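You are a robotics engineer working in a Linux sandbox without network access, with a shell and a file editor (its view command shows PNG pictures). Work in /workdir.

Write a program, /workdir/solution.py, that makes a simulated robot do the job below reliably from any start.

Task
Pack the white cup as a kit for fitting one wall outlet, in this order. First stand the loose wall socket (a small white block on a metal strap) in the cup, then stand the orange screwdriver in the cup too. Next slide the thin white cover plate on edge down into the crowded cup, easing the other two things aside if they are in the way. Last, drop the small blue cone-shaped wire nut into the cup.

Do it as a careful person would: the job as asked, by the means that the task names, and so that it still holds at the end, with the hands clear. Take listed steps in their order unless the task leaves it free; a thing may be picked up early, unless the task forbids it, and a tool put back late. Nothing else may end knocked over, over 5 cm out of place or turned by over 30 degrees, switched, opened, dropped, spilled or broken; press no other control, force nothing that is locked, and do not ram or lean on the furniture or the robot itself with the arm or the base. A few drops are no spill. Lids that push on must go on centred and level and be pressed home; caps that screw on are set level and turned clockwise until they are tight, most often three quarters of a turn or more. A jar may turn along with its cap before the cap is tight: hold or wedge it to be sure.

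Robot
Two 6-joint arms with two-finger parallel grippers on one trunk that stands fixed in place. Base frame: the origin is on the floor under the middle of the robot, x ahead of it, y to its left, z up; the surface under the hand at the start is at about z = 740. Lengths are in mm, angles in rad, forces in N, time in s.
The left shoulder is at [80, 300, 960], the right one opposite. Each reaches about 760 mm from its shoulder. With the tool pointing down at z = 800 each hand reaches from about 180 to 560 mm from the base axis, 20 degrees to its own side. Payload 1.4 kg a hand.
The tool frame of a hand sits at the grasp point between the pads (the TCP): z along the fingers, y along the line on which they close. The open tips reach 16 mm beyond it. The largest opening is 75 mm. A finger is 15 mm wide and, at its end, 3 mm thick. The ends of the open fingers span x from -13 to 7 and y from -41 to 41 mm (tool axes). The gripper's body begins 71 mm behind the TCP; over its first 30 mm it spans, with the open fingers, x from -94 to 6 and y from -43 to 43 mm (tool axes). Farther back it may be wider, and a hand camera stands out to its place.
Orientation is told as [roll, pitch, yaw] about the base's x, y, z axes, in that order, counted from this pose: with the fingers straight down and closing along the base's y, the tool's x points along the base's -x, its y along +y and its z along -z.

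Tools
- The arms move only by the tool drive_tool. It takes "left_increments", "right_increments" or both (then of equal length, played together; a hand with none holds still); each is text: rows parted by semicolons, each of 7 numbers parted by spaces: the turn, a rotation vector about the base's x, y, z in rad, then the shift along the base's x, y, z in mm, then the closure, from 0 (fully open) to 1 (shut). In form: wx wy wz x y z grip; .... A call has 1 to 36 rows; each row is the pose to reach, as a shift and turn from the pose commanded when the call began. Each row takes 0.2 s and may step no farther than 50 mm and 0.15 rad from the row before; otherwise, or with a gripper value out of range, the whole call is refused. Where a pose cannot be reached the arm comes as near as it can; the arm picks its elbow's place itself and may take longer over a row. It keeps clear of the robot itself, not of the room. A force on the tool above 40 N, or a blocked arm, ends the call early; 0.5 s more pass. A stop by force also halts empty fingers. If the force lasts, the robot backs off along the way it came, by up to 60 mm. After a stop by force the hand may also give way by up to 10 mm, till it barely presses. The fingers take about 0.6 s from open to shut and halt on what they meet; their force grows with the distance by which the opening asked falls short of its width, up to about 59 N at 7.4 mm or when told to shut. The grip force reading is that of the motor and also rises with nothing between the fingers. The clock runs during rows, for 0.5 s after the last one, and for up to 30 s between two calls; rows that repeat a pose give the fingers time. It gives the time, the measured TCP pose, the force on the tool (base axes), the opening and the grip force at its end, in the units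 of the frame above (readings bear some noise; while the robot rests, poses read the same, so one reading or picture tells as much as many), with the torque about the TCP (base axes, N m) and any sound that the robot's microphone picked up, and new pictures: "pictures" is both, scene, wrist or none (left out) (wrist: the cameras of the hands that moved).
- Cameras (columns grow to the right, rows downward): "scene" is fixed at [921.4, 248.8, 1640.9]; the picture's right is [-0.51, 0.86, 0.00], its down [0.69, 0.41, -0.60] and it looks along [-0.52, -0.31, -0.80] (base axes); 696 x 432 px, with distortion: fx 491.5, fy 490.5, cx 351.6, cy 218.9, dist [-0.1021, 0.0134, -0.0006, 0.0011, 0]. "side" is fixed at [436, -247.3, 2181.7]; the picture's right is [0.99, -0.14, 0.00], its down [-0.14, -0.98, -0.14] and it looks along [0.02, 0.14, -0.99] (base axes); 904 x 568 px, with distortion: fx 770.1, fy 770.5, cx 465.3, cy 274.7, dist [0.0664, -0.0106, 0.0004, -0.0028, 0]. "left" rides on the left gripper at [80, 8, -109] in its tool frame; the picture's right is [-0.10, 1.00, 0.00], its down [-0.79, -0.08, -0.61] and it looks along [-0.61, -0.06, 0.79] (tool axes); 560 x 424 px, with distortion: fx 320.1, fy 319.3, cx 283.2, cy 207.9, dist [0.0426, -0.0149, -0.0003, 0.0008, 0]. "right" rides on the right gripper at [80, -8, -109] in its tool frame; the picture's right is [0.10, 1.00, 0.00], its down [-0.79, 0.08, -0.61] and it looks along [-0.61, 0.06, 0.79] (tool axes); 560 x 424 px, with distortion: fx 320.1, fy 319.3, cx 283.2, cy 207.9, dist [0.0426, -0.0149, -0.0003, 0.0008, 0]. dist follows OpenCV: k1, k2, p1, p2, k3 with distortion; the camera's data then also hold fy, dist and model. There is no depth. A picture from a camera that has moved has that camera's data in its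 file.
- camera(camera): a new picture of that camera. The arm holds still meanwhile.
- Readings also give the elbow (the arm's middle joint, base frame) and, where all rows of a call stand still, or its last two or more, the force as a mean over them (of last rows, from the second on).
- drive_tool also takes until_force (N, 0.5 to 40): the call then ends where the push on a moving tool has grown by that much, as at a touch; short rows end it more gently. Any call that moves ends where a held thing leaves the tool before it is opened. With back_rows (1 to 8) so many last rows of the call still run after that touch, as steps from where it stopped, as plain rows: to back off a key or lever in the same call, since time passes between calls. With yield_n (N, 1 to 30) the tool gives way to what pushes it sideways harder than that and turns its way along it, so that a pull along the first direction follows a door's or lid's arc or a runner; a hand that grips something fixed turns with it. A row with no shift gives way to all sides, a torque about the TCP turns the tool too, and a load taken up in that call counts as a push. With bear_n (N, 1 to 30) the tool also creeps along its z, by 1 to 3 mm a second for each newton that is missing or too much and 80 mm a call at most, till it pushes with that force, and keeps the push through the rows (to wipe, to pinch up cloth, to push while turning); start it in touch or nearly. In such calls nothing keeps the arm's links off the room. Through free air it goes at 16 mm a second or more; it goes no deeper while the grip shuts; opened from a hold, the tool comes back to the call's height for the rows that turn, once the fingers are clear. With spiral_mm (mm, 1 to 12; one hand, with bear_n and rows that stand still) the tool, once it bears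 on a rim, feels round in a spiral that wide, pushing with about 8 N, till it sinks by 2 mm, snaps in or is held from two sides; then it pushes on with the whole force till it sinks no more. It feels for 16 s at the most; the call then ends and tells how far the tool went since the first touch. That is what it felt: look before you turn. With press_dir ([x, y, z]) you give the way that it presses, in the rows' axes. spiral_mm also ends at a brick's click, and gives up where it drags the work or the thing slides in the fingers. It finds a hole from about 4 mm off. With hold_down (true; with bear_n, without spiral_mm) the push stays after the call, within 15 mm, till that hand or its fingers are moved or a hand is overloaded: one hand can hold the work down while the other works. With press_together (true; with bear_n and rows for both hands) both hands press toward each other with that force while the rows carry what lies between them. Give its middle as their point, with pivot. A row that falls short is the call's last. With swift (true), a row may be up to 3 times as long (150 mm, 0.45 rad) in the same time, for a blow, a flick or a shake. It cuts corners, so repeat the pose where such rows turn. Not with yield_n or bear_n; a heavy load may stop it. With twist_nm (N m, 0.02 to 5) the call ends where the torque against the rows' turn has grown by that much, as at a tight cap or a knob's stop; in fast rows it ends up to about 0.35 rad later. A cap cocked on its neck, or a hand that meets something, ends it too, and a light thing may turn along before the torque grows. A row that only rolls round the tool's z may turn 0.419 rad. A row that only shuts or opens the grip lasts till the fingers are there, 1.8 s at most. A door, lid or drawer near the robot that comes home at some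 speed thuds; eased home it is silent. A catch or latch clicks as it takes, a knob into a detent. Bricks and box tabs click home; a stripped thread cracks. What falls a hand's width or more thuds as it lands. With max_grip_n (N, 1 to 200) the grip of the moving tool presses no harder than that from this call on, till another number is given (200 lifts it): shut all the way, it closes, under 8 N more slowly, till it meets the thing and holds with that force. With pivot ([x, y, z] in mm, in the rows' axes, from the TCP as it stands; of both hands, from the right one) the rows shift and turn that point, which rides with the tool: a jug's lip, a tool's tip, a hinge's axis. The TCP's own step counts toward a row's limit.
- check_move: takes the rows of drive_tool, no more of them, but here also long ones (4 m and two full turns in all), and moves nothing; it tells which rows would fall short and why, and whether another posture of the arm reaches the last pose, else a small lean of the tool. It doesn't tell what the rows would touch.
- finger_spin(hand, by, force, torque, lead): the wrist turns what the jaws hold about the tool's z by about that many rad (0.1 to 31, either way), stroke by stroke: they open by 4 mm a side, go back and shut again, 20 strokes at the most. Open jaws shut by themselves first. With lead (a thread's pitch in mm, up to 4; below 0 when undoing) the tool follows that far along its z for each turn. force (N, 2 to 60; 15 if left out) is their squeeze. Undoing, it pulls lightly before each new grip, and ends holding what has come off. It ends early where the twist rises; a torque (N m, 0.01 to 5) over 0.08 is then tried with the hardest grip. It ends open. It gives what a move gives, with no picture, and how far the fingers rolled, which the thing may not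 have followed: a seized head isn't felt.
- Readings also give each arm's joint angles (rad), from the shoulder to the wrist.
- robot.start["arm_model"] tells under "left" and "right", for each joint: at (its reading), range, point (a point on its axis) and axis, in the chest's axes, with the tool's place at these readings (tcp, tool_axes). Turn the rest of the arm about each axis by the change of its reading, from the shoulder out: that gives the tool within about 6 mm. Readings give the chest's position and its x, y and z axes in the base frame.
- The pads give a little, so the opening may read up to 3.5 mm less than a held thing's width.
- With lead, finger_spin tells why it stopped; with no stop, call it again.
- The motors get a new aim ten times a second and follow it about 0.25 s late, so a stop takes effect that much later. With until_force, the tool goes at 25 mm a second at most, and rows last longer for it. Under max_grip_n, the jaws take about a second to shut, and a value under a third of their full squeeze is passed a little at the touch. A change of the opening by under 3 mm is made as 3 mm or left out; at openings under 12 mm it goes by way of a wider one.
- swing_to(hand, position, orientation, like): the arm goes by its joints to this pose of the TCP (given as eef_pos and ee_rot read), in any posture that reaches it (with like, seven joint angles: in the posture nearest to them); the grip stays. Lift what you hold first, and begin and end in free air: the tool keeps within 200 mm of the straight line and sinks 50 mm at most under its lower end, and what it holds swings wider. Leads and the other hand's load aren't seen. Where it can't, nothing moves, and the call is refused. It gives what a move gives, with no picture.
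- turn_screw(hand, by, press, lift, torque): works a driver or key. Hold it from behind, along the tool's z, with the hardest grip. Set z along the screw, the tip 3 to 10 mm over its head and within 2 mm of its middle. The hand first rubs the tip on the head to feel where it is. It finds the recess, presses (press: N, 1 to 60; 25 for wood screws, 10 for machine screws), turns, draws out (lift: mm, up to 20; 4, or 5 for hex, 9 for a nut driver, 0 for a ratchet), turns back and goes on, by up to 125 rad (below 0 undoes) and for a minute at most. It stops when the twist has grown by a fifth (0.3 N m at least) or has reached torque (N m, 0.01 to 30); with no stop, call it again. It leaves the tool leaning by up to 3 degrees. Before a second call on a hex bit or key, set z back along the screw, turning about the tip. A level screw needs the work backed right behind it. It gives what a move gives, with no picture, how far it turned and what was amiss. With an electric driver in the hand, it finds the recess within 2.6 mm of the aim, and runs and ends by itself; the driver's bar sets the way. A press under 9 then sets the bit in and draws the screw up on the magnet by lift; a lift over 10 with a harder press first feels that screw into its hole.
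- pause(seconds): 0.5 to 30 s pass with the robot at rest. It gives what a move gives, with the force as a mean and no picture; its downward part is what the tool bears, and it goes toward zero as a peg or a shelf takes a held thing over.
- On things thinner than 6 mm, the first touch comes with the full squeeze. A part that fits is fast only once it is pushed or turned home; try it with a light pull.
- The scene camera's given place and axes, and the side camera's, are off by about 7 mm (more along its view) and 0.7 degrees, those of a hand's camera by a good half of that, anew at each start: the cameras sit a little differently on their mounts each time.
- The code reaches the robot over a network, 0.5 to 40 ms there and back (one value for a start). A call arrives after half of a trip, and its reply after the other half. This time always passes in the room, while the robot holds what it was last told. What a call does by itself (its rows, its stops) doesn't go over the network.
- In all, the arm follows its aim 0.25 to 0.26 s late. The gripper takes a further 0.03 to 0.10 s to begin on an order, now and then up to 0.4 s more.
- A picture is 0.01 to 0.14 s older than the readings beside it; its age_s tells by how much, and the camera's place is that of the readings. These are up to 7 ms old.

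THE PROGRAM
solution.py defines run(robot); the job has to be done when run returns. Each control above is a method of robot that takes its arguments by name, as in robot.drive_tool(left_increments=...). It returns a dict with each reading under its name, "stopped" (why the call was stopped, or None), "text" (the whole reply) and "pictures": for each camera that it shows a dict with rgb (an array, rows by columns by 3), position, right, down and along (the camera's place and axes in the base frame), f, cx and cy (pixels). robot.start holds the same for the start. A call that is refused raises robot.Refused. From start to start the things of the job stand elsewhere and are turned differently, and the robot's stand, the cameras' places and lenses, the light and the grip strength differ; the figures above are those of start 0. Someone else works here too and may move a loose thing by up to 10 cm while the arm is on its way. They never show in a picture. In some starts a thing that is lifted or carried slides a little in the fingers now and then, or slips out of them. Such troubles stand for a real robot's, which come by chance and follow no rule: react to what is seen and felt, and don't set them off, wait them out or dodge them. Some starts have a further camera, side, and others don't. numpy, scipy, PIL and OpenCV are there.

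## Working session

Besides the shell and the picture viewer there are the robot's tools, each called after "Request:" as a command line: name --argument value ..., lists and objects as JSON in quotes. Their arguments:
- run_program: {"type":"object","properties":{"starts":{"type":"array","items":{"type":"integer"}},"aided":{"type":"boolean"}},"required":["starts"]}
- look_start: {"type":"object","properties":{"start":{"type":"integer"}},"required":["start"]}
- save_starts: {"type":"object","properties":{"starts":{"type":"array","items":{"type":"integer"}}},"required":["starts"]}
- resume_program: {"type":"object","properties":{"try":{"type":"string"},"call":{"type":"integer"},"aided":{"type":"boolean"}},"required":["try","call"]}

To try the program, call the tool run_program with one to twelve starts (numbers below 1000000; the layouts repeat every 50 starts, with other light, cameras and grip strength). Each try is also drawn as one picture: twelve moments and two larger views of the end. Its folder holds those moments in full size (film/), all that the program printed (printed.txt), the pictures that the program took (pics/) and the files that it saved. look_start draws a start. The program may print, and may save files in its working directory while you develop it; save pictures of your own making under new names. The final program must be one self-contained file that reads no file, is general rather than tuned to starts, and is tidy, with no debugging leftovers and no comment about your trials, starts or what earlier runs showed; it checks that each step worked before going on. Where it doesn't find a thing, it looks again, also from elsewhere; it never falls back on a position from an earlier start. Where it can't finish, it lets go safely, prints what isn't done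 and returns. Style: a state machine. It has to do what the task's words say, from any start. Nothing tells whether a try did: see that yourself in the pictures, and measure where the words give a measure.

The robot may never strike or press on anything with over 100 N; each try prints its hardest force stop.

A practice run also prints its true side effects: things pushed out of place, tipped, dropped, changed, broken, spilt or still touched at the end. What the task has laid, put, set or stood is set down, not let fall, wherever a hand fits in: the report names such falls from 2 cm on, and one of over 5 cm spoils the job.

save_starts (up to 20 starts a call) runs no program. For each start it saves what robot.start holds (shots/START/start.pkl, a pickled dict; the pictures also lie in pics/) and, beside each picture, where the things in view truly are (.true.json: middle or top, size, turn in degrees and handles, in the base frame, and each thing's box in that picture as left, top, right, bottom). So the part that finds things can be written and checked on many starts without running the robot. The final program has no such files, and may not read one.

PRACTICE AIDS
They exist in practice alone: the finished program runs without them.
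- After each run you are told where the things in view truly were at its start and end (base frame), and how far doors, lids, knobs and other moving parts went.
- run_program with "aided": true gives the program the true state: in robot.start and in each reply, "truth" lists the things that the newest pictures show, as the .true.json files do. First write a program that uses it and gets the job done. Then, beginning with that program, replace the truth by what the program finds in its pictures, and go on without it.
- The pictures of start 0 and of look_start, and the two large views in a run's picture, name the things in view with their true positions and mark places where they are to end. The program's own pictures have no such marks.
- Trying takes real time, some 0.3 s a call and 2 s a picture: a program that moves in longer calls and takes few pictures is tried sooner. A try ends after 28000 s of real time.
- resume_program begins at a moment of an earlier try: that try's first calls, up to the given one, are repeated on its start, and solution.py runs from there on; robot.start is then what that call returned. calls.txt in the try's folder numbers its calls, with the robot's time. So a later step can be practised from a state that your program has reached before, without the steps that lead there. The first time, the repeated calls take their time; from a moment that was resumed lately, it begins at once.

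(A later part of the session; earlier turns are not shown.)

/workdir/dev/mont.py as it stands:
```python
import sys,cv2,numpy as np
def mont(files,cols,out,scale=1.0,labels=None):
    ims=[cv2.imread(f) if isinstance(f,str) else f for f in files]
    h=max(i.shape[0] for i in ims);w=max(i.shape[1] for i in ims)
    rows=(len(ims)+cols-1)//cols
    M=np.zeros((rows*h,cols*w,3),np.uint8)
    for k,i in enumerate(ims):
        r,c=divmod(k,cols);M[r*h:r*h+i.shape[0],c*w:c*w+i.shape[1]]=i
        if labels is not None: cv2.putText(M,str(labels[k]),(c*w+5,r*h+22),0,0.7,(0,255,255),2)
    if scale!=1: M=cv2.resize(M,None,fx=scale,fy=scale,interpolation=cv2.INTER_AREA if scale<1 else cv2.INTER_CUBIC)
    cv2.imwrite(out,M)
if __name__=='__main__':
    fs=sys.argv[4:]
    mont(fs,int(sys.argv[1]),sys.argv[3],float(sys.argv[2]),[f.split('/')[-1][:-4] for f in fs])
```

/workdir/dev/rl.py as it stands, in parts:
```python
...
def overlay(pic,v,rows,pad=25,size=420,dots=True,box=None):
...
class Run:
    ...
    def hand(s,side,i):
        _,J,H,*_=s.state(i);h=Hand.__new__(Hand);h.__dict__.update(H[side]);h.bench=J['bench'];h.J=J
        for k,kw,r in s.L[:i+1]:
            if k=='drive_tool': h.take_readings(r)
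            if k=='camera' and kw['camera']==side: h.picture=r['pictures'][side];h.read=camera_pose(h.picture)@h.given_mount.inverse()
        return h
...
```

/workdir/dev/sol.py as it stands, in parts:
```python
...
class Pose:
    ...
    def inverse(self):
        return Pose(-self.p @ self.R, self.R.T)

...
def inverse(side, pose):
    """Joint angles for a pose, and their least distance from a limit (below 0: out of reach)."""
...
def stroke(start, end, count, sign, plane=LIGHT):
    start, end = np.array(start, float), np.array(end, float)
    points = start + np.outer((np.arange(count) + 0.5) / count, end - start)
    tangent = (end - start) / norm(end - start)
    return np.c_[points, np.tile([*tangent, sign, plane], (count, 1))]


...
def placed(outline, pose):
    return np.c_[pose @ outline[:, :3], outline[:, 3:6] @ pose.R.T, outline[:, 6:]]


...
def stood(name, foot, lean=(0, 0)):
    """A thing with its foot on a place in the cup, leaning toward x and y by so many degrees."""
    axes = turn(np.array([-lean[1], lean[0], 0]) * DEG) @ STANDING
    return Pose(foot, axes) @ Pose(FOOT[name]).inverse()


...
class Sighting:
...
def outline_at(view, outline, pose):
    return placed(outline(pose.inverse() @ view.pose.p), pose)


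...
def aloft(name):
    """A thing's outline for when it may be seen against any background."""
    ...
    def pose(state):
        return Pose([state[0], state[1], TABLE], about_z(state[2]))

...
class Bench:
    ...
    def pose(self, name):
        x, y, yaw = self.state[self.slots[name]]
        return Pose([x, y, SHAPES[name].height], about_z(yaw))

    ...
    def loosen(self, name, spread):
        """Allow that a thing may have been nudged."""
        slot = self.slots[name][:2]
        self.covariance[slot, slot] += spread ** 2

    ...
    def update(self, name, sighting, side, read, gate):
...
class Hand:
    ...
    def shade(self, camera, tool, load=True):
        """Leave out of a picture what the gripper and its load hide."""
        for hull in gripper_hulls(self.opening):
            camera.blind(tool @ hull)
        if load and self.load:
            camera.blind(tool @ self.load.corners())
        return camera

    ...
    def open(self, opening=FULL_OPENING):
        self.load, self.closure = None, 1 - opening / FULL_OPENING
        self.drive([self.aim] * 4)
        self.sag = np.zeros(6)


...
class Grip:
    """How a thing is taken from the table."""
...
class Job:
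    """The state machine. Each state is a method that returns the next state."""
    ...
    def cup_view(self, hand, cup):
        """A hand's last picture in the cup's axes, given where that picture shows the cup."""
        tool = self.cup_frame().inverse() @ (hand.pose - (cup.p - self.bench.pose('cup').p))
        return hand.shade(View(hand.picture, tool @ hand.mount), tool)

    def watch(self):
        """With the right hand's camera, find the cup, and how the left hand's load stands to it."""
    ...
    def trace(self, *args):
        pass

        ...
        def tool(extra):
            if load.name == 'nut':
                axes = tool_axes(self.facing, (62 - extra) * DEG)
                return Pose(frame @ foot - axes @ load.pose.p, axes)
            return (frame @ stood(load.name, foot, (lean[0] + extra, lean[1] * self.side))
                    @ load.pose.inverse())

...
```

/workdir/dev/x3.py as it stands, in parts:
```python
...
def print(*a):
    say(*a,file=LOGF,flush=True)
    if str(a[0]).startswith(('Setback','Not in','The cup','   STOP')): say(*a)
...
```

```bash
cd /workdir; cat > dev/tr.sh <<'E'
#!/bin/bash
# tr.sh RUN from-pattern nlines : compact trace
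sed -n "/$2/,\$p" /workdir/runs/$1/trace.txt | grep -v "see \|choose\|approach\|carry\|locate" | sed -e 's/cup err/ce/; s/  */ /g; s/\[ /[/g' | cut -c1-${4:-200} | head -${3:-60}
E
chmod +x dev/tr.sh; dev/tr.sh 025_start0 stand_socket 62
```

```text
 50 94s stand_socket socket
 #54 h16 foot [2 -2 15] mid [16 -2 66] ce [5.5 -0.7] | soc [14 -3 67] t84
 #55 h-3 foot [4 -2 -1] mid [17 -3 50] ce [5.5 -0.7] | soc [15 -3 51] t84
 #55 down foot [4 -2 -1] mid [17 -3 50] ce [5.5 -0.7] | soc [15 -3 51] t84
 58 106s inspect socket
 #60 inspect 0.55/0.14 mid [3. 0. 37.] lean [33. -13.] ce [4.4 -2. ] | soc [4 -1 36] t49
 65 122s grasp screwdriver
 #72 at grasp off [-0.5 0.5 -2.5] z 2.5 [1.1, -0.3, 3.1]
 #73 gripped 26.5 40.1
 74 132s hand_over screwdriver
 #79 meet 0.52/0.83 [-3.1 0.5 5.5] [0.3 3.6 1. ] est c [31.3 -2.3 77.4] slant 87.5 TRUE c [34.1 -5.4 76.1] slant 82.8
 #81 meet 0.54/0.81 [-2.1 1.2 4.9] [-0.2 -2.1 0.5] est c [54.2 1. 43.6] slant 81.9 TRUE c [59.2 -3.3 37.6] slant 79.3
 #84 gripped 31.0 40.7
 90 177s align screwdriver
 #92 watch 0.63/0.64 [-3.6 -0.4 -4.5] [-0. 2.9 -0. ] mid [-22. -0.4 230.4] lean 3.1 ce [4.4 -0.4] | scr [-22 -6 227] t88 h[-25 -5 283] b161
 #94 hover foot [-19 0 129] mid [-18 0 231] ce [4.4 -0.4] | scr [-18 -6 227] t86 h[-23 -5 283] b169 | soc [4 -1 36] t49
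 94 185s stand_screwdriver screwdriver
 #97 h13 foot [-24 10 21] mid [-14 9 122] ce [1.7 0.6] | scr [-18 6 120] t90 h[-18 6 177] b0 | soc [4 -1 36] t49
 #98 swept foot [0 0 12] mid [1 0 114] ce [-19.7 5.8] | scr [-26 5 111] t87 h[-29 6 167] b172 | soc [5 -1 36] t49
 #103 h14 foot [-5 -23 16] mid [7 17 109] ce [-17.8 13.4] | scr [-17 25 108] t92 h[-14 48 160] b83 | soc [4 0 36] t49
 #104 h-1 foot [-5 -29 9] mid [8 15 99] ce [-12. 10.6] | scr [-10 21 98] t92 h[-7 46 149] b82 | soc [5 -1 36] t49
 #105 down foot [-5 -31 10] mid [8 13 101] ce [-12. 10.6] | scr [-10 21 98] t92 h[-7 45 149] b84 | soc [5 -1 36] t49
108 206s inspect screwdriver
 #110 inspect 0.72/0.53 mid [6. 22. 90.] lean [5. 25.] ce [3.2 -1.2] | scr [-10 20 98] t93 h[-7 46 149] b83 | soc [5 -1 36] t49
115 224s grasp plate
 #120 at grasp off [-1.3 1.7 -7.6] z 7.7 [6.0, 4.9, -1.0]
 #122 at grasp off [-0.8 -2.9 -1.4] z 1.5 [-1.2, 0.2, 0.2]
 #123 gripped 69.1 29.0
124 239s shift plate
 #129 shifted off [-0.8 0.3 -1.1] z 1.2 [8.3, 5.7, 1.0]
134 259s grasp plate
 #142 at grasp off [1.2 2.1 -7.6] z 7.6 [-0.1, 2.3, -0.2]
 #144 at grasp off [-0.7 5.6 -1. ] z 0.7 [-4.3, 6.4, 1.4]
 #145 gripped 68.9 27.7
148 284s align plate
 #150 watch 0.73/0.88 [0.8 -0.4 -8.1] [-0.3 0.2 0.8] mid [-23.9 -1.5 181.1] lean 0.5 ce [3.2 -0.7] | pla [-26 -6 183] t90
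 #154 hover foot [-24 0 127] mid [-24 0 184] ce [3.2 -0.7] | pla [-26 -5 184] t90 | scr [-10 20 98] t93 h[-7 46 149] b83 | soc [5 -1 36] t49
154 293s slide_plate plate
 #161 h119 foot [-8 2 119] mid [-8 -7 175] ce [-3. 0.7] | pla [-17 -8 176] t90 | scr [-4 20 98] t95 h[4 45 148] b72 | soc [4 0 36] t49
 #162 h103 foot [-8 4 105] mid [-8 -6 162] ce [-3. 0.7] | pla [-18 -9 162] t89 | scr [-4 22 97] t95 h[4 46 147] b72 | soc [4 0 36] t49
 #163 h75 foot [-3 2 84] mid [-5 2 141] ce [-3.4 1.6] | pla [-17 0 141] t89 | scr [-1 22 96] t96 h[8 47 146] b71 | soc [4 0 36] t50
163 304s ease_aside plate
Setback: something was in the way of the plate
164 306s recover plate
168 320s align plate
 #170 watch 0.64/0.88 [-3.5 0.3 -0.8] [0.3 2.6 0.2] mid [-29.8 -0.7 191.4] lean 2.5 ce [2.8 0.1] | pla [-32 -3 193] t88
 #176 hover foot [-24 0 129] mid [-24 0 186] ce [2.8 0.1] | pla [-26 -4 186] t90 | scr [2 22 96] t97 h[15 46 146] b62 | soc [5 -1 36] t50
176 332s slide_plate plate
 #181 h119 foot [-9 4 120] mid [-9 -6 176] ce [2.8 0.1] | pla [-12 -8 176] t90 | scr [2 22 96] t97 h[15 46 146] b62 | soc [5 -1 36] t50
 #182 h103 foot [-9 3 102] mid [-9 -7 158] ce [2.8 0.1] | pla [-12 -8 159] t89 | scr [3 22 96] t99 h[16 45 146] b60 | soc [5 -1 36] t50
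 #183 h75 foot [-9 2 74] mid [-9 2 131] ce [2.4 1. ] | pla [-13 -1 132] t89 | scr [4 22 96] t99 h[17 46 146] b62 | soc [6 -1 37] t50
 #184 h48 foot [1 3 66] mid [-2 3 122] ce [1.5 0.5] | pla [-12 0 124] t87 | scr [5 21 95] t106 h[20 43 145] b55 | soc [5 -1 37] t50
184 343s ease_aside plate
Setback: something was in the way of the plate
185 346s recover plate
191 362s align plate
 #193 watch 0.59/0.88 [-7.9 -0.1 0.2] [0.4 8. 0.5] mid [-18.5 -1.2 188.6] lean 8.3 ce [3.3 0.7] | pla [-20 -4 190] t82
 #199 hover foot [-24 1 130] mid [-24 1 187] ce [3.3 0.7] | pla [-26 -1 188] t90 | scr [7 21 94] t107 h[24 43 144] b52 | soc [5 0 37] t50
199 373s slide_plate plate
 #206 h119 foot [-9 2 119] mid [-9 -8 175] ce [3.3 0.7] | pla [-11 -10 176] t90 | scr [7 21 94] t107 h[24 43 144] b52 | soc [5 0 37] t50
 #207 h103 foot [-8 2 104] mid [-8 -8 160] ce [3.3 0.7] | pla [-10 -9 161] t90 | scr [7 21 94] t107 h[24 43 144] b52 | soc [5 0 37] t50
 #208 h75 foot [-8 2 76] mid [-8 1 133] ce [3.3 0.7] | pla [-10 -2 134] t90 | scr [8 20 94] t107 h[24 42 144] b52 | soc [6 -1 37] t50
```

```bash
cd /workdir; dev/tr.sh 025_start4 stand_socket 64
```

```text
 46 93s stand_socket socket
 #52 h16 foot [7 2 16] mid [17 1 67] ce [3.8 0.2] | soc [16 2 66] t86
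 #53 h-3 foot [12 5 1] mid [22 4 52] ce [3.8 0.2] | soc [21 4 52] t87
 #53 down foot [12 5 1] mid [22 4 52] ce [3.8 0.2] | soc [21 4 52] t87
 56 106s inspect socket
 #58 inspect 0.67/0.49 mid [23. 4. 52.] lean [3. -0.] ce [4.4 -0.7] | soc [21 3 52] t87
 63 118s grasp screwdriver
 #68 at grasp off [-0.7 0.4 -0.4] z 0.4 [-0.4, -0.5, 1.6]
 #69 gripped 26.4 40.7
 70 127s hand_over screwdriver
 #74 meet 0.62/0.83 [-4.1 2.6 8.1] [-0.2 4.9 5.3] est c [27.1 2.3 89.9] slant 80.9 TRUE c [32.6 -0.7 83.8] slant 74.5
 #78 meet 0.56/0.78 [3.2 -0.3 -4.8] [-0.2 -1.8 0. ] est c [56.2 -1. 41.8] slant 74.2 TRUE c [58.7 -4.3 40.9] slant 69.7
 #80 gripped 30.5 41.0
 86 167s align screwdriver
 #88 watch 0.66/0.63 [-4.3 0.6 1.5] [-0.1 -0.9 -0. ] mid [-20.9 -0. 238.9] lean -1.0 ce [1.8 1. ] | scr [-18 -2 235] t86 h[-24 -2 291] b177
 #94 hover foot [-19 -1 128] mid [-18 -1 230] ce [1.8 1. ] | scr [-17 -3 224] t87 h[-21 -2 280] b165 | soc [21 3 52] t87
 94 183s stand_screwdriver screwdriver
 #96 h13 foot [-30 -1 13] mid [-19 -1 114] ce [1.8 1. ] | scr [-18 -2 108] t93 h[-16 -1 164] b19 | soc [21 3 52] t87
 #97 swept foot [2 0 13] mid [2 0 115] ce [1.8 1. ] | scr [3 -2 108] t87 h[-1 -1 165] b165 | soc [21 3 52] t87
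 #99 h14 foot [-7 23 14] mid [6 -16 107] ce [1.8 1. ] | scr [6 -16 100] t97 h[10 -38 152] b-82 | soc [21 3 52] t87
 #100 h-1 foot [-3 29 7] mid [10 -16 97] ce [1.8 1. ] | scr [10 -14 91] t97 h[13 -40 141] b-83 | soc [21 3 52] t87
 #101 down foot [-2 30 7] mid [10 -16 98] ce [1.8 1. ] | scr [10 -14 91] t97 h[13 -40 141] b-83 | soc [21 3 52] t87
104 200s inspect screwdriver
 #106 inspect 0.76/0.64 mid [7. -18. 91.] lean [7. -28.] ce [2.8 1.9] | scr [8 -15 89] t94 h[10 -43 138] b-86 | soc [21 3 52] t87
110 215s grasp plate
 #119 at grasp off [3.1 2.4 -7.3] z 7.9 [3.8, -0.1, -3.8]
 #121 at grasp off [0.6 5. 0.9] z -0.5 [-0.8, -0.3, -0.6]
 #122 gripped 69.1 30.2
 STOP 123 stopped in row 5 (left hand): the held thing left the tool; the commanded pose is now the measured one
Setback: the plate slipped out of the left hand
123 232s recover plate
130 251s grasp plate
 #137 at grasp off [2.6 -2.1 -7. ] z 7.4 [-3.2, 0.3, 1.7]
 #139 at grasp off [2.6 -7.3 0.1] z 0.8 [1.4, -0.7, -0.1]
 #140 gripped 69.1 30.2
146 278s align plate
 #148 watch 0.29/0.84 [-2.9 1. -5.2] [0.3 0.7 -2.5] mid [-25.6 0.7 186.4] lean 0.6 ce [2.7 2.3] | pla [-25 1 187] t89
 #154 hover foot [-23 0 128] mid [-23 0 185] ce [2.7 2.3] | pla [-26 1 180] t89 | scr [8 -15 89] t94 h[10 -43 138] b-86 | soc [21 3 52] t87
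154 294s slide_plate plate
 #160 h119 foot [-8 -4 121] mid [-9 6 177] ce [2.7 2.3] | pla [-11 8 172] t89 | scr [8 -15 89] t94 h[10 -43 138] b-86 | soc [21 3 52] t87
 #161 h103 foot [-10 -3 102] mid [-10 7 158] ce [2.7 2.3] | pla [-12 8 153] t89 | scr [8 -15 89] t94 h[10 -43 138] b-86 | soc [21 3 52] t87
 #162 h75 foot [-9 -2 73] mid [-9 -2 130] ce [2.7 2.3] | pla [-11 2 125] t89 | scr [8 -15 89] t94 h[10 -43 138] b-86 | soc [21 3 52] t87
 #163 h48 foot [-8 0 47] mid [-9 0 104] ce [2.7 2.3] | pla [-11 1 99] t90 | scr [8 -15 89] t94 h[10 -43 138] b-86 | soc [21 3 52] t87
 #164 h25 foot [-6 0 24] mid [-8 0 81] ce [2.7 2.3] | pla [-10 1 75] t91 | scr [9 -15 89] t93 h[10 -43 138] b-88 | soc [21 4 52] t87
164 308s seat_plate plate
 #165 h-2 foot [9 -1 13] mid [4 -1 70] ce [-7.8 1.9] | pla [-8 1 63] t94 | scr [9 -17 89] t92 h[6 -45 138] b-97 | soc [21 1 52] t87
 #166 h-2 foot [13 -1 13] mid [8 -1 70] ce [-10. 2.2] | pla [-5 0 63] t94 | scr [11 -16 89] t90 h[8 -44 138] b-97 | soc [22 1 52] t86
 #167 h-2 foot [5 0 12] mid [0 0 69] ce [-3.3 1.3] | pla [-6 0 63] t94 | scr [10 -17 90] t89 h[8 -44 138] b-95 | soc [21 2 52] t87
167 316s ease_aside plate
Setback: something was in the way of the plate
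168 319s recover plate
176 338s align plate
 #178 watch 0.28/0.85 [-3.7 0.9 -7. ] [0.3 0.8 -2.6] mid [-30.6 0.4 182.6] lean 1.1 ce [1.8 0.8] | pla [-32 0 183] t89
 #184 hover foot [-24 0 127] mid [-24 0 184] ce [1.8 0.8] | pla [-27 -1 180] t89 | scr [12 -15 89] t96 h[12 -42 139] b-90 | soc [21 3 51] t86
184 354s slide_plate plate
 #188 h119 foot [-8 -3 119] mid [-8 7 175] ce [1.8 0.8] | pla [-11 8 170] t89 | scr [12 -15 89] t96 h[12 -42 139] b-90 | soc [21 3 51] t86
 #189 h103 foot [-8 -3 103] mid [-8 7 159] ce [1.8 0.8] | pla [-11 7 154] t89 | scr [12 -15 89] t96 h[12 -42 139] b-90 | soc [21 3 51] t86
 #190 h75 foot [-9 -1 75] mid [-9 -1 132] ce [1.8 0.8] | pla [-12 0 126] t89 | scr [12 -15 89] t96 h[12 -42 139] b-90 | soc [21 3 51] t86
 #191 h48 foot [-8 -1 47] mid [-9 -1 104] ce [1.8 0.8] | pla [-12 0 98] t90 | scr [12 -15 89] t96 h[12 -42 139] b-90 | soc [21 3 51] t86
 #192 h25 foot [-6 0 24] mid [-8 0 81] ce [1.8 0.8] | pla [-9 0 75] t91 | scr [12 -15 89] t96 h[12 -42 139] b-90 | soc [21 3 51] t86
192 366s seat_plate plate
 #193 h-2 foot [9 -1 12] mid [4 -1 69] ce [-4.9 1.7] | pla [-4 1 62] t93 | scr [12 -16 89] t94 h[9 -43 139] b-95 | soc [22 2 52] t87
 #194 h-2 foot [12 -1 12] mid [7 -1 69] ce [-8. 1.7] | pla [-5 0 62] t93 | scr [12 -16 89] t92 h[9 -43 139] b-95 | soc [21 2 52] t87
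 #195 h-2 foot [6 2 12] mid [1 2 69] ce [-3.3 0.2] | pla [-5 0 63] t94 | scr [11 -16 89] t89 h[9 -45 138] b-94 | soc [21 2 52] t87
```

```bash
cd /workdir; cat > dev/t_w.py <<'E'
exec(open('/workdir/dev/rl.py').read())
ims=[]
for a in sys.argv[1:]:
    run,i=a.split(':');i=int(i);R=Run(run);l,r=R.hand('left',i),R.hand('right',i);J=l.J
    job=Job.__new__(Job);job.__dict__.update(J);job.left,job.right=l,r;r.bench=l.bench=job.bench;job.bench.loosen('cup',4)
    def tr(tag,h,seen,tool):
        view=l.shade(job.cup_view(r,cup[0]),tool,load=False);n=l.load.name
        print(a,'%.2f'%seen.score,seen.pose.p,'prior',(tool@l.load.pose).p,'tips in thing',(seen.pose.inverse()@tool@[0,0,16]))
        rows=outline_at(view,aloft(n),seen.pose)
        F=np.vstack([stroke(np.array(a)*[1,s,1]+[0,s*l.opening/2,0],np.array(b)*[1,s,1]+[0,s*l.opening/2,0],12,0) for s in(1,-1) for a,b in (([7,3,16],[8,23,-56]),([7,3,16],[-4,3,16]),([-4,0,16],[-60,0,-45]))])
        rows=np.vstack([rows,placed(F,tool)])
        ims.append(overlay(r.picture,view,rows,20,480))
    job.trace=tr;r.shoot=lambda:None;cup=[None];o=job.sight
    def sg(*x): cup[0]=o(*x);return cup[0]
    job.sight=sg;job.watch()
mont(ims,3,'/workdir/dev/m1.png',1)
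E
grep -h "watch.*pla" runs/025_start{22,7}/trace.txt | cut -c1-150; python3 dev/t_w.py 025_start4:148 025_start0:150 025_start22:$(grep "watch.*pla" runs/025_start22/trace.txt | awk '{print substr($1,2)}' | head -1)
```

```text
      #110 watch 0.43/0.88 [ 3.3  0.2 -3.1] [-0.2  0.6  0.4] mid [-19.6   1.3 188.8] lean 0.4 cup err [3.  1.4]  | pla [-21  -1 190] t90
      #119 watch 0.62/0.87 [ 0.7  0.1 -6.4] [ 0.4  0.5 -0.9] mid [-23.3  -0.2 182.5] lean 0.7 cup err [2.5 1.2]  | pla [-23   0 183] t89
025_start4:148 0.29 [-25.7   0.7 186.5] prior [-22.9  -0.3 191.3] tips in thing [-50.    0.8  -0.2]
025_start0:150 0.73 [-23.9  -1.2 181. ] prior [-24.6  -0.6 190. ] tips in thing [-58.   -0.4   4.5]
025_start22:110 0.43 [-19.5   1.5 188.7] prior [-21.9   1.4 192.8] tips in thing [-50.7   0.1   4.8]
```

View /workdir/dev/m1.png

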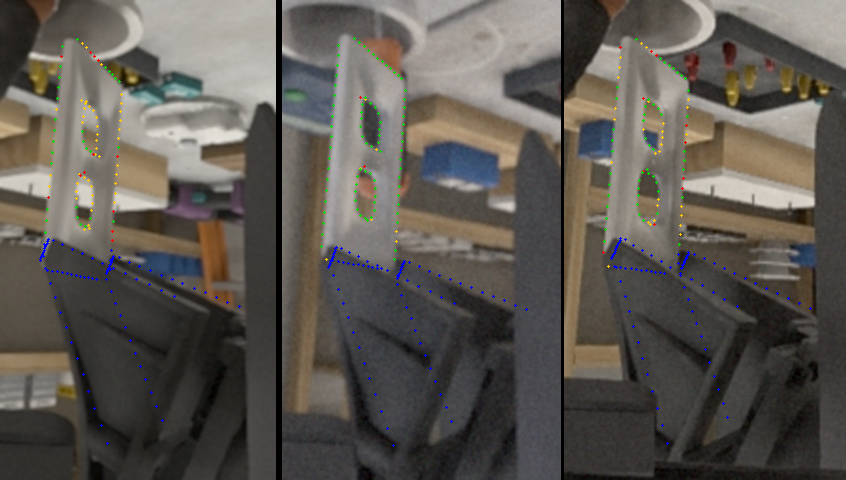

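```bash
cd /workdir; tail -32 runs/025_start4/trace.txt | cut -c1-170; python3 dev/seq.py 025_start4 119 124 plate -b | cut -c1-200;  python3 dev/seq.py 025_start4 384 392 nut -b | cut -c1-200
```

```text
   STOP 389 stopped in row 7 (left hand): the held thing left the tool; the commanded pose is now the measured one
Setback: the nut slipped out of the left hand
389   804s recover nut
392   809s inspect nut
      #394 see cup 0.47/0.88  pre [ 0.   0.  -0.1] err [4.7 1.4]
      #394 MISS nut 40 []
      #394 see cup 0.49/0.88  pre [ 0.2 -0.1 -0.2] err [4.8 1.4]
      #394 inspect None cup err [4.1 2.9]  | nut [-33 288   2] t101 | pla [-5  0 57] t91 | scr [ 13 -14  89] t100 h[ 14 -42 139] b-88 | soc [22  2 52] t87
394   812s survey nut
397   815s locate nut
      #399 see nut 0.77/1.00  pre [5.7 6.3 0. ] err [ 1.  -1.1]
399   820s choose nut
      #399 choose 1.40 ('left', array([ 9.,  0., 10.]), 125) None
399   820s approach nut
      #401 see nut 0.75/1.00  pre [1.8 2.2 0. ] err [1.9 0.1]
401   821s grasp nut
      #403 see nut 0.80/1.00  pre [0.2 1.1 0. ] err [1.9 0.5]
      #405 at grasp off [-0.6 -0.2 -1.7] z 1.7 [-0.9, -0.4, 3.0]
      #406 gripped 13.2 19.1
407   829s carry nut
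410   834s align nut
      #412 see cup 0.53/1.00  pre [-2.7 -0.1  1.1] err [3.9 2.5]
      #415 hover foot [-12  14 144] mid [-12  14 144] cup err [2.9 3.6]  | nut [ -2  19 147] t92 | pla [-5  0 57] t91 | scr [ 13 -14  89] t100 h[ 14 -42 139] b-88 | soc [
415   847s drop_nut nut
      #416 down foot [-24   3 123] mid [-24   3 123] cup err [2.9 3.6]  | nut [-14  10 126] t92 | pla [-5  0 57] t91 | scr [ 13 -14  89] t100 h[ 14 -42 139] b-88 | soc [2
419   853s inspect nut
      #421 see cup 0.62/0.94  pre [-1.4 -2.   0.7] err [3.6 0.2]
      #421 see cup 0.61/0.94  pre [-0.9  0.3  0.5] err [3.6 0.2]
      #421 inspect None cup err [3.3 1.3]  | nut [-16 -20   6] t101 | pla [-5  0 57] t91 | scr [ 13 -14  89] t100 h[ 14 -42 139] b-88 | soc [22  2 52] t87
421   855s survey nut
424   859s finish 
The cup is packed.
119 224.7s driL cup [448 171 744] op 75 tcp [298  67 770] f [ 4  0 -4] | pla [289  11 743] y172 t0
120 227.8s driL cup [448 171 744] op 75 tcp [294  66 761] f [0 1 4] | pla [288  11 743] y173 t0
121 228.5s driL cup [448 171 744] op 75 tcp [294  66 761] f [-1  0 -1] | pla [288  11 743] y173 t0
122 230.4s driL cup [448 171 744] op 69 tcp [295  65 762] f [ 1 -1  0] | pla [286  10 743] y172 t0
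123 232.4s driL cup [448 171 744] op 43 tcp [300  65 823] f [0 0 1] | pla [289  11 743] y166 t0
124 234.0s driL cup [448 171 744] op 55 tcp [300  65 823] f [0 0 0] | pla [289  11 743] y166 t0
384 795.4s driL cup [505 148 744] op 39 tcp [386 301 768] f [0 0 3] | nut [398 301 752] y50 t0
385 796.1s driL cup [505 148 744] op 39 tcp [388 302 770] f [ 2  0 -3] | nut [398 301 752] y50 t0
386 797.2s driL cup [505 148 744] op 39 tcp [387 302 758] f [-1  1  4] | nut [398 301 752] y50 t0
387 800.1s driL cup [505 148 744] op 13 tcp [387 302 758] f [-1 -1  4] | nut [400 302 753] y38 t1
388 801.9s driL cup [505 148 744] op 13 tcp [389 302 822] f [ 3  1 -4] | nut [402 302 816] y38 t1
389 803.7s driL cup [505 148 744] op 0 tcp [461 179 974] f [1 2 1] heard: thud | nut [575 426 752] y-166 t80
390 805.2s driL cup [505 148 744] op 12 tcp [460 180 974] f [1 0 0] | nut [566 431 746] y178 t101
391 808.2s driL cup [505 148 744] op 12 tcp [ 303  364 1006] f [ 0 -1 -2] | nut [566 431 746] y178 t101
392 808.9s swi cup [505 148 744] | nut [566 431 746] y178 t101
```

```bash
cd /workdir; cat > dev/t_a2.py <<'E'
exec(open('/workdir/dev/rl.py').read())
for tips in (6,9):
  for slant in (62,66,68,70,72,74,76):
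    g=Grip('socket',[-45.5],[slant],tips=tips,opening=45,width=17.5,force=30).grasps[0];lean=3
    T=stood('socket',(17-1.5*lean,0,0),(lean,0))@g
    pts=[]
    for op in (17.5,30):
        P=T@np.array([[x,op/2+y*k,z] for z in np.arange(16,-57,-1.) for k in (0,1) for x,y in [(np.interp(-z,[-16,14,56],[7,8,8]),np.interp(-z,[-16,14,56],[3,6,23]))]])
        r=np.hypot(P[:,0],P[:,1]);m=(r>40.7)&(r<49);pts.append(P[m,2].min()-106)
    print(tips,slant,'pitch',slant-lean,'clear',np.array(pts),'tip',T@[0,0,16])
E
python3 dev/t_a2.py; grep -h "watch.*soc\|down.*soc\|inspect.*soc" runs/02[35]*/trace.txt | grep -v "scr\|pla" | cut -c1-150;grep -h "choose.*-5[01]" runs/02[35]*/trace.txt
```

```text
6 62 pitch 59 clear [15.  12.4] tip [25.  0. 97.]
6 66 pitch 63 clear [11.   8.8] tip [25.8  0.  96.9]
6 68 pitch 65 clear [9.  6.9] tip [26.2  0.  96.9]
6 70 pitch 67 clear [7. 5.] tip [26.6  0.  96.9]
6 72 pitch 69 clear [4.9 3.1] tip [27.1  0.  96.9]
6 74 pitch 71 clear [2.8 1.2] tip [27.5  0.  96.8]
6 76 pitch 73 clear [ 0.7 -0.7] tip [27.9  0.  96.8]
9 62 pitch 59 clear [14.2 11.6] tip [22.   0.  97.1]
9 66 pitch 63 clear [9.8 8. ] tip [22.8  0.  97.1]
9 68 pitch 65 clear [7.9 6.2] tip [23.2  0.  97.1]
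9 70 pitch 67 clear [6.  4.4] tip [23.6  0.  97. ]
9 72 pitch 69 clear [4.  2.6] tip [24.1  0.  97. ]
9 74 pitch 71 clear [2.  0.7] tip [24.5  0.  97. ]
9 76 pitch 73 clear [-0.  -1.2] tip [24.9  0.  97. ]
      #25 watch 0.69/0.88 [ 0.5 -0.8 -2.6] [0.1 1.7 3.7] mid [ 10.   -0.4 183.2] lean 1.7 cup err [ 3.4 -0.8]  | soc [  8  -3 185] t89
      #34 down foot [ 6  3 -2] mid [19  3 49] cup err [ 3.4 -0.8]  | soc [18  2 51] t83
 37    68s inspect socket
      #41 inspect 0.70/0.30 mid [24. -2. 52.] lean [2. 1.] cup err [ 2.8 -0.6]  | soc [19  1 51] t81
      #42 watch 0.51/0.88 [-0.1 -0.2  0.7] [ 0.9 -3.3  2.7] mid [ 10.1  -0.2 187.5] lean -3.3 cup err [ 3.5 -0.4]  | soc [  9   0 187] t94
      #46 down foot [14  2  2] mid [24  1 53] cup err [ 3.5 -0.4]  | soc [21  2 52] t87
 49    95s inspect socket
      #53 inspect 0.68/0.50 mid [23.  3. 52.] lean [ 4. -1.] cup err [ 4.2 -0.8]  | soc [21  2 52] t87
      #42 watch 0.70/0.88 [ 1.9 -0.8 -0.7] [-0.7  0.   3.9] mid [ 12.2  -0.5 185.2] lean 0.2 cup err [3.  2.4]  | soc [  9  -4 186] t90
      #50 down foot [ 8 -2 -1] mid [19 -2 50] cup err [3.  2.4]  | soc [16 -4 52] t86
 53    90s inspect socket
      #57 inspect 0.58/0.27 mid [19. -5. 46.] lean [22. -3.] cup err [3.4 2.2]  | soc [19 -5 51] t83
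      #46 watch 0.78/0.88 [ 0.5 -1.3 -2. ] [-0.3  0.9  3.8] mid [  9.9  -1.  184. ] lean 1.0 cup err [ 5.5 -0.7]  | soc [  8  -2 185] t90
      #55 down foot [ 4 -2 -1] mid [17 -3 50] cup err [ 5.5 -0.7]  | soc [15 -3 51] t84
 58   106s inspect socket
      #60 inspect 0.55/0.14 mid [ 3.  0. 37.] lean [ 33. -13.] cup err [ 4.4 -2. ]  | soc [ 4 -1 36] t49
      #29 watch 0.62/0.88 [ 4.7 -0.5  0.2] [-0.2 -3.6  3.5] mid [ 15.5  -0.7 187.5] lean -3.9 cup err [ 3.7 -0.5]  | soc [ 13  -3 189] t94
      #36 down foot [13  3  2] mid [23  3 54] cup err [ 3.7 -0.5]  | soc [19  3 51] t85
 39    75s inspect socket
      #41 inspect 0.68/0.50 mid [22.  0. 52.] lean [ 4. -0.] cup err [ 2.2 -0.9]  | soc [20  2 51] t84
      #43 watch 0.55/0.89 [-2.4  0.6 -1.2] [ 0.9 -1.2  2.3] mid [  9.1  -0.6 185.5] lean -1.5 cup err [3.8 0.2]  | soc [  8  -1 185] t92
      #53 down foot [12  5  1] mid [22  4 52] cup err [3.8 0.2]  | soc [21  4 52] t87
 56   106s inspect socket
      #58 inspect 0.67/0.49 mid [23.  4. 52.] lean [ 3. -0.] cup err [ 4.4 -0.7]  | soc [21  3 52] t87
      #28 watch 0.71/0.88 [-2.8 -0.2 -2.8] [0.6 0.2 3.2] mid [  8.7   1.6 182.4] lean 0.4 cup err [ 2.1 -0.6]  | soc [  8   1 184] t90
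      #37 down foot [ 9 -1  1] mid [20 -1 52] cup err [ 2.1 -0.6]  | soc [21 -1 53] t87
 40    77s inspect socket
      #42 inspect 0.63/0.30 mid [26. -2. 52.] lean [2. 1.] cup err [1.1 0.6]  | soc [22 -2 51] t86
      #11 choose 1.20 ('left', array([-51.,   0.,  13.]), 70) None
      #33 choose 1.37 ('left', array([-51.,   0.,  13.]), 70) None
      #11 choose 1.23 ('left', array([-51.,   0.,  13.]), 70) None
```

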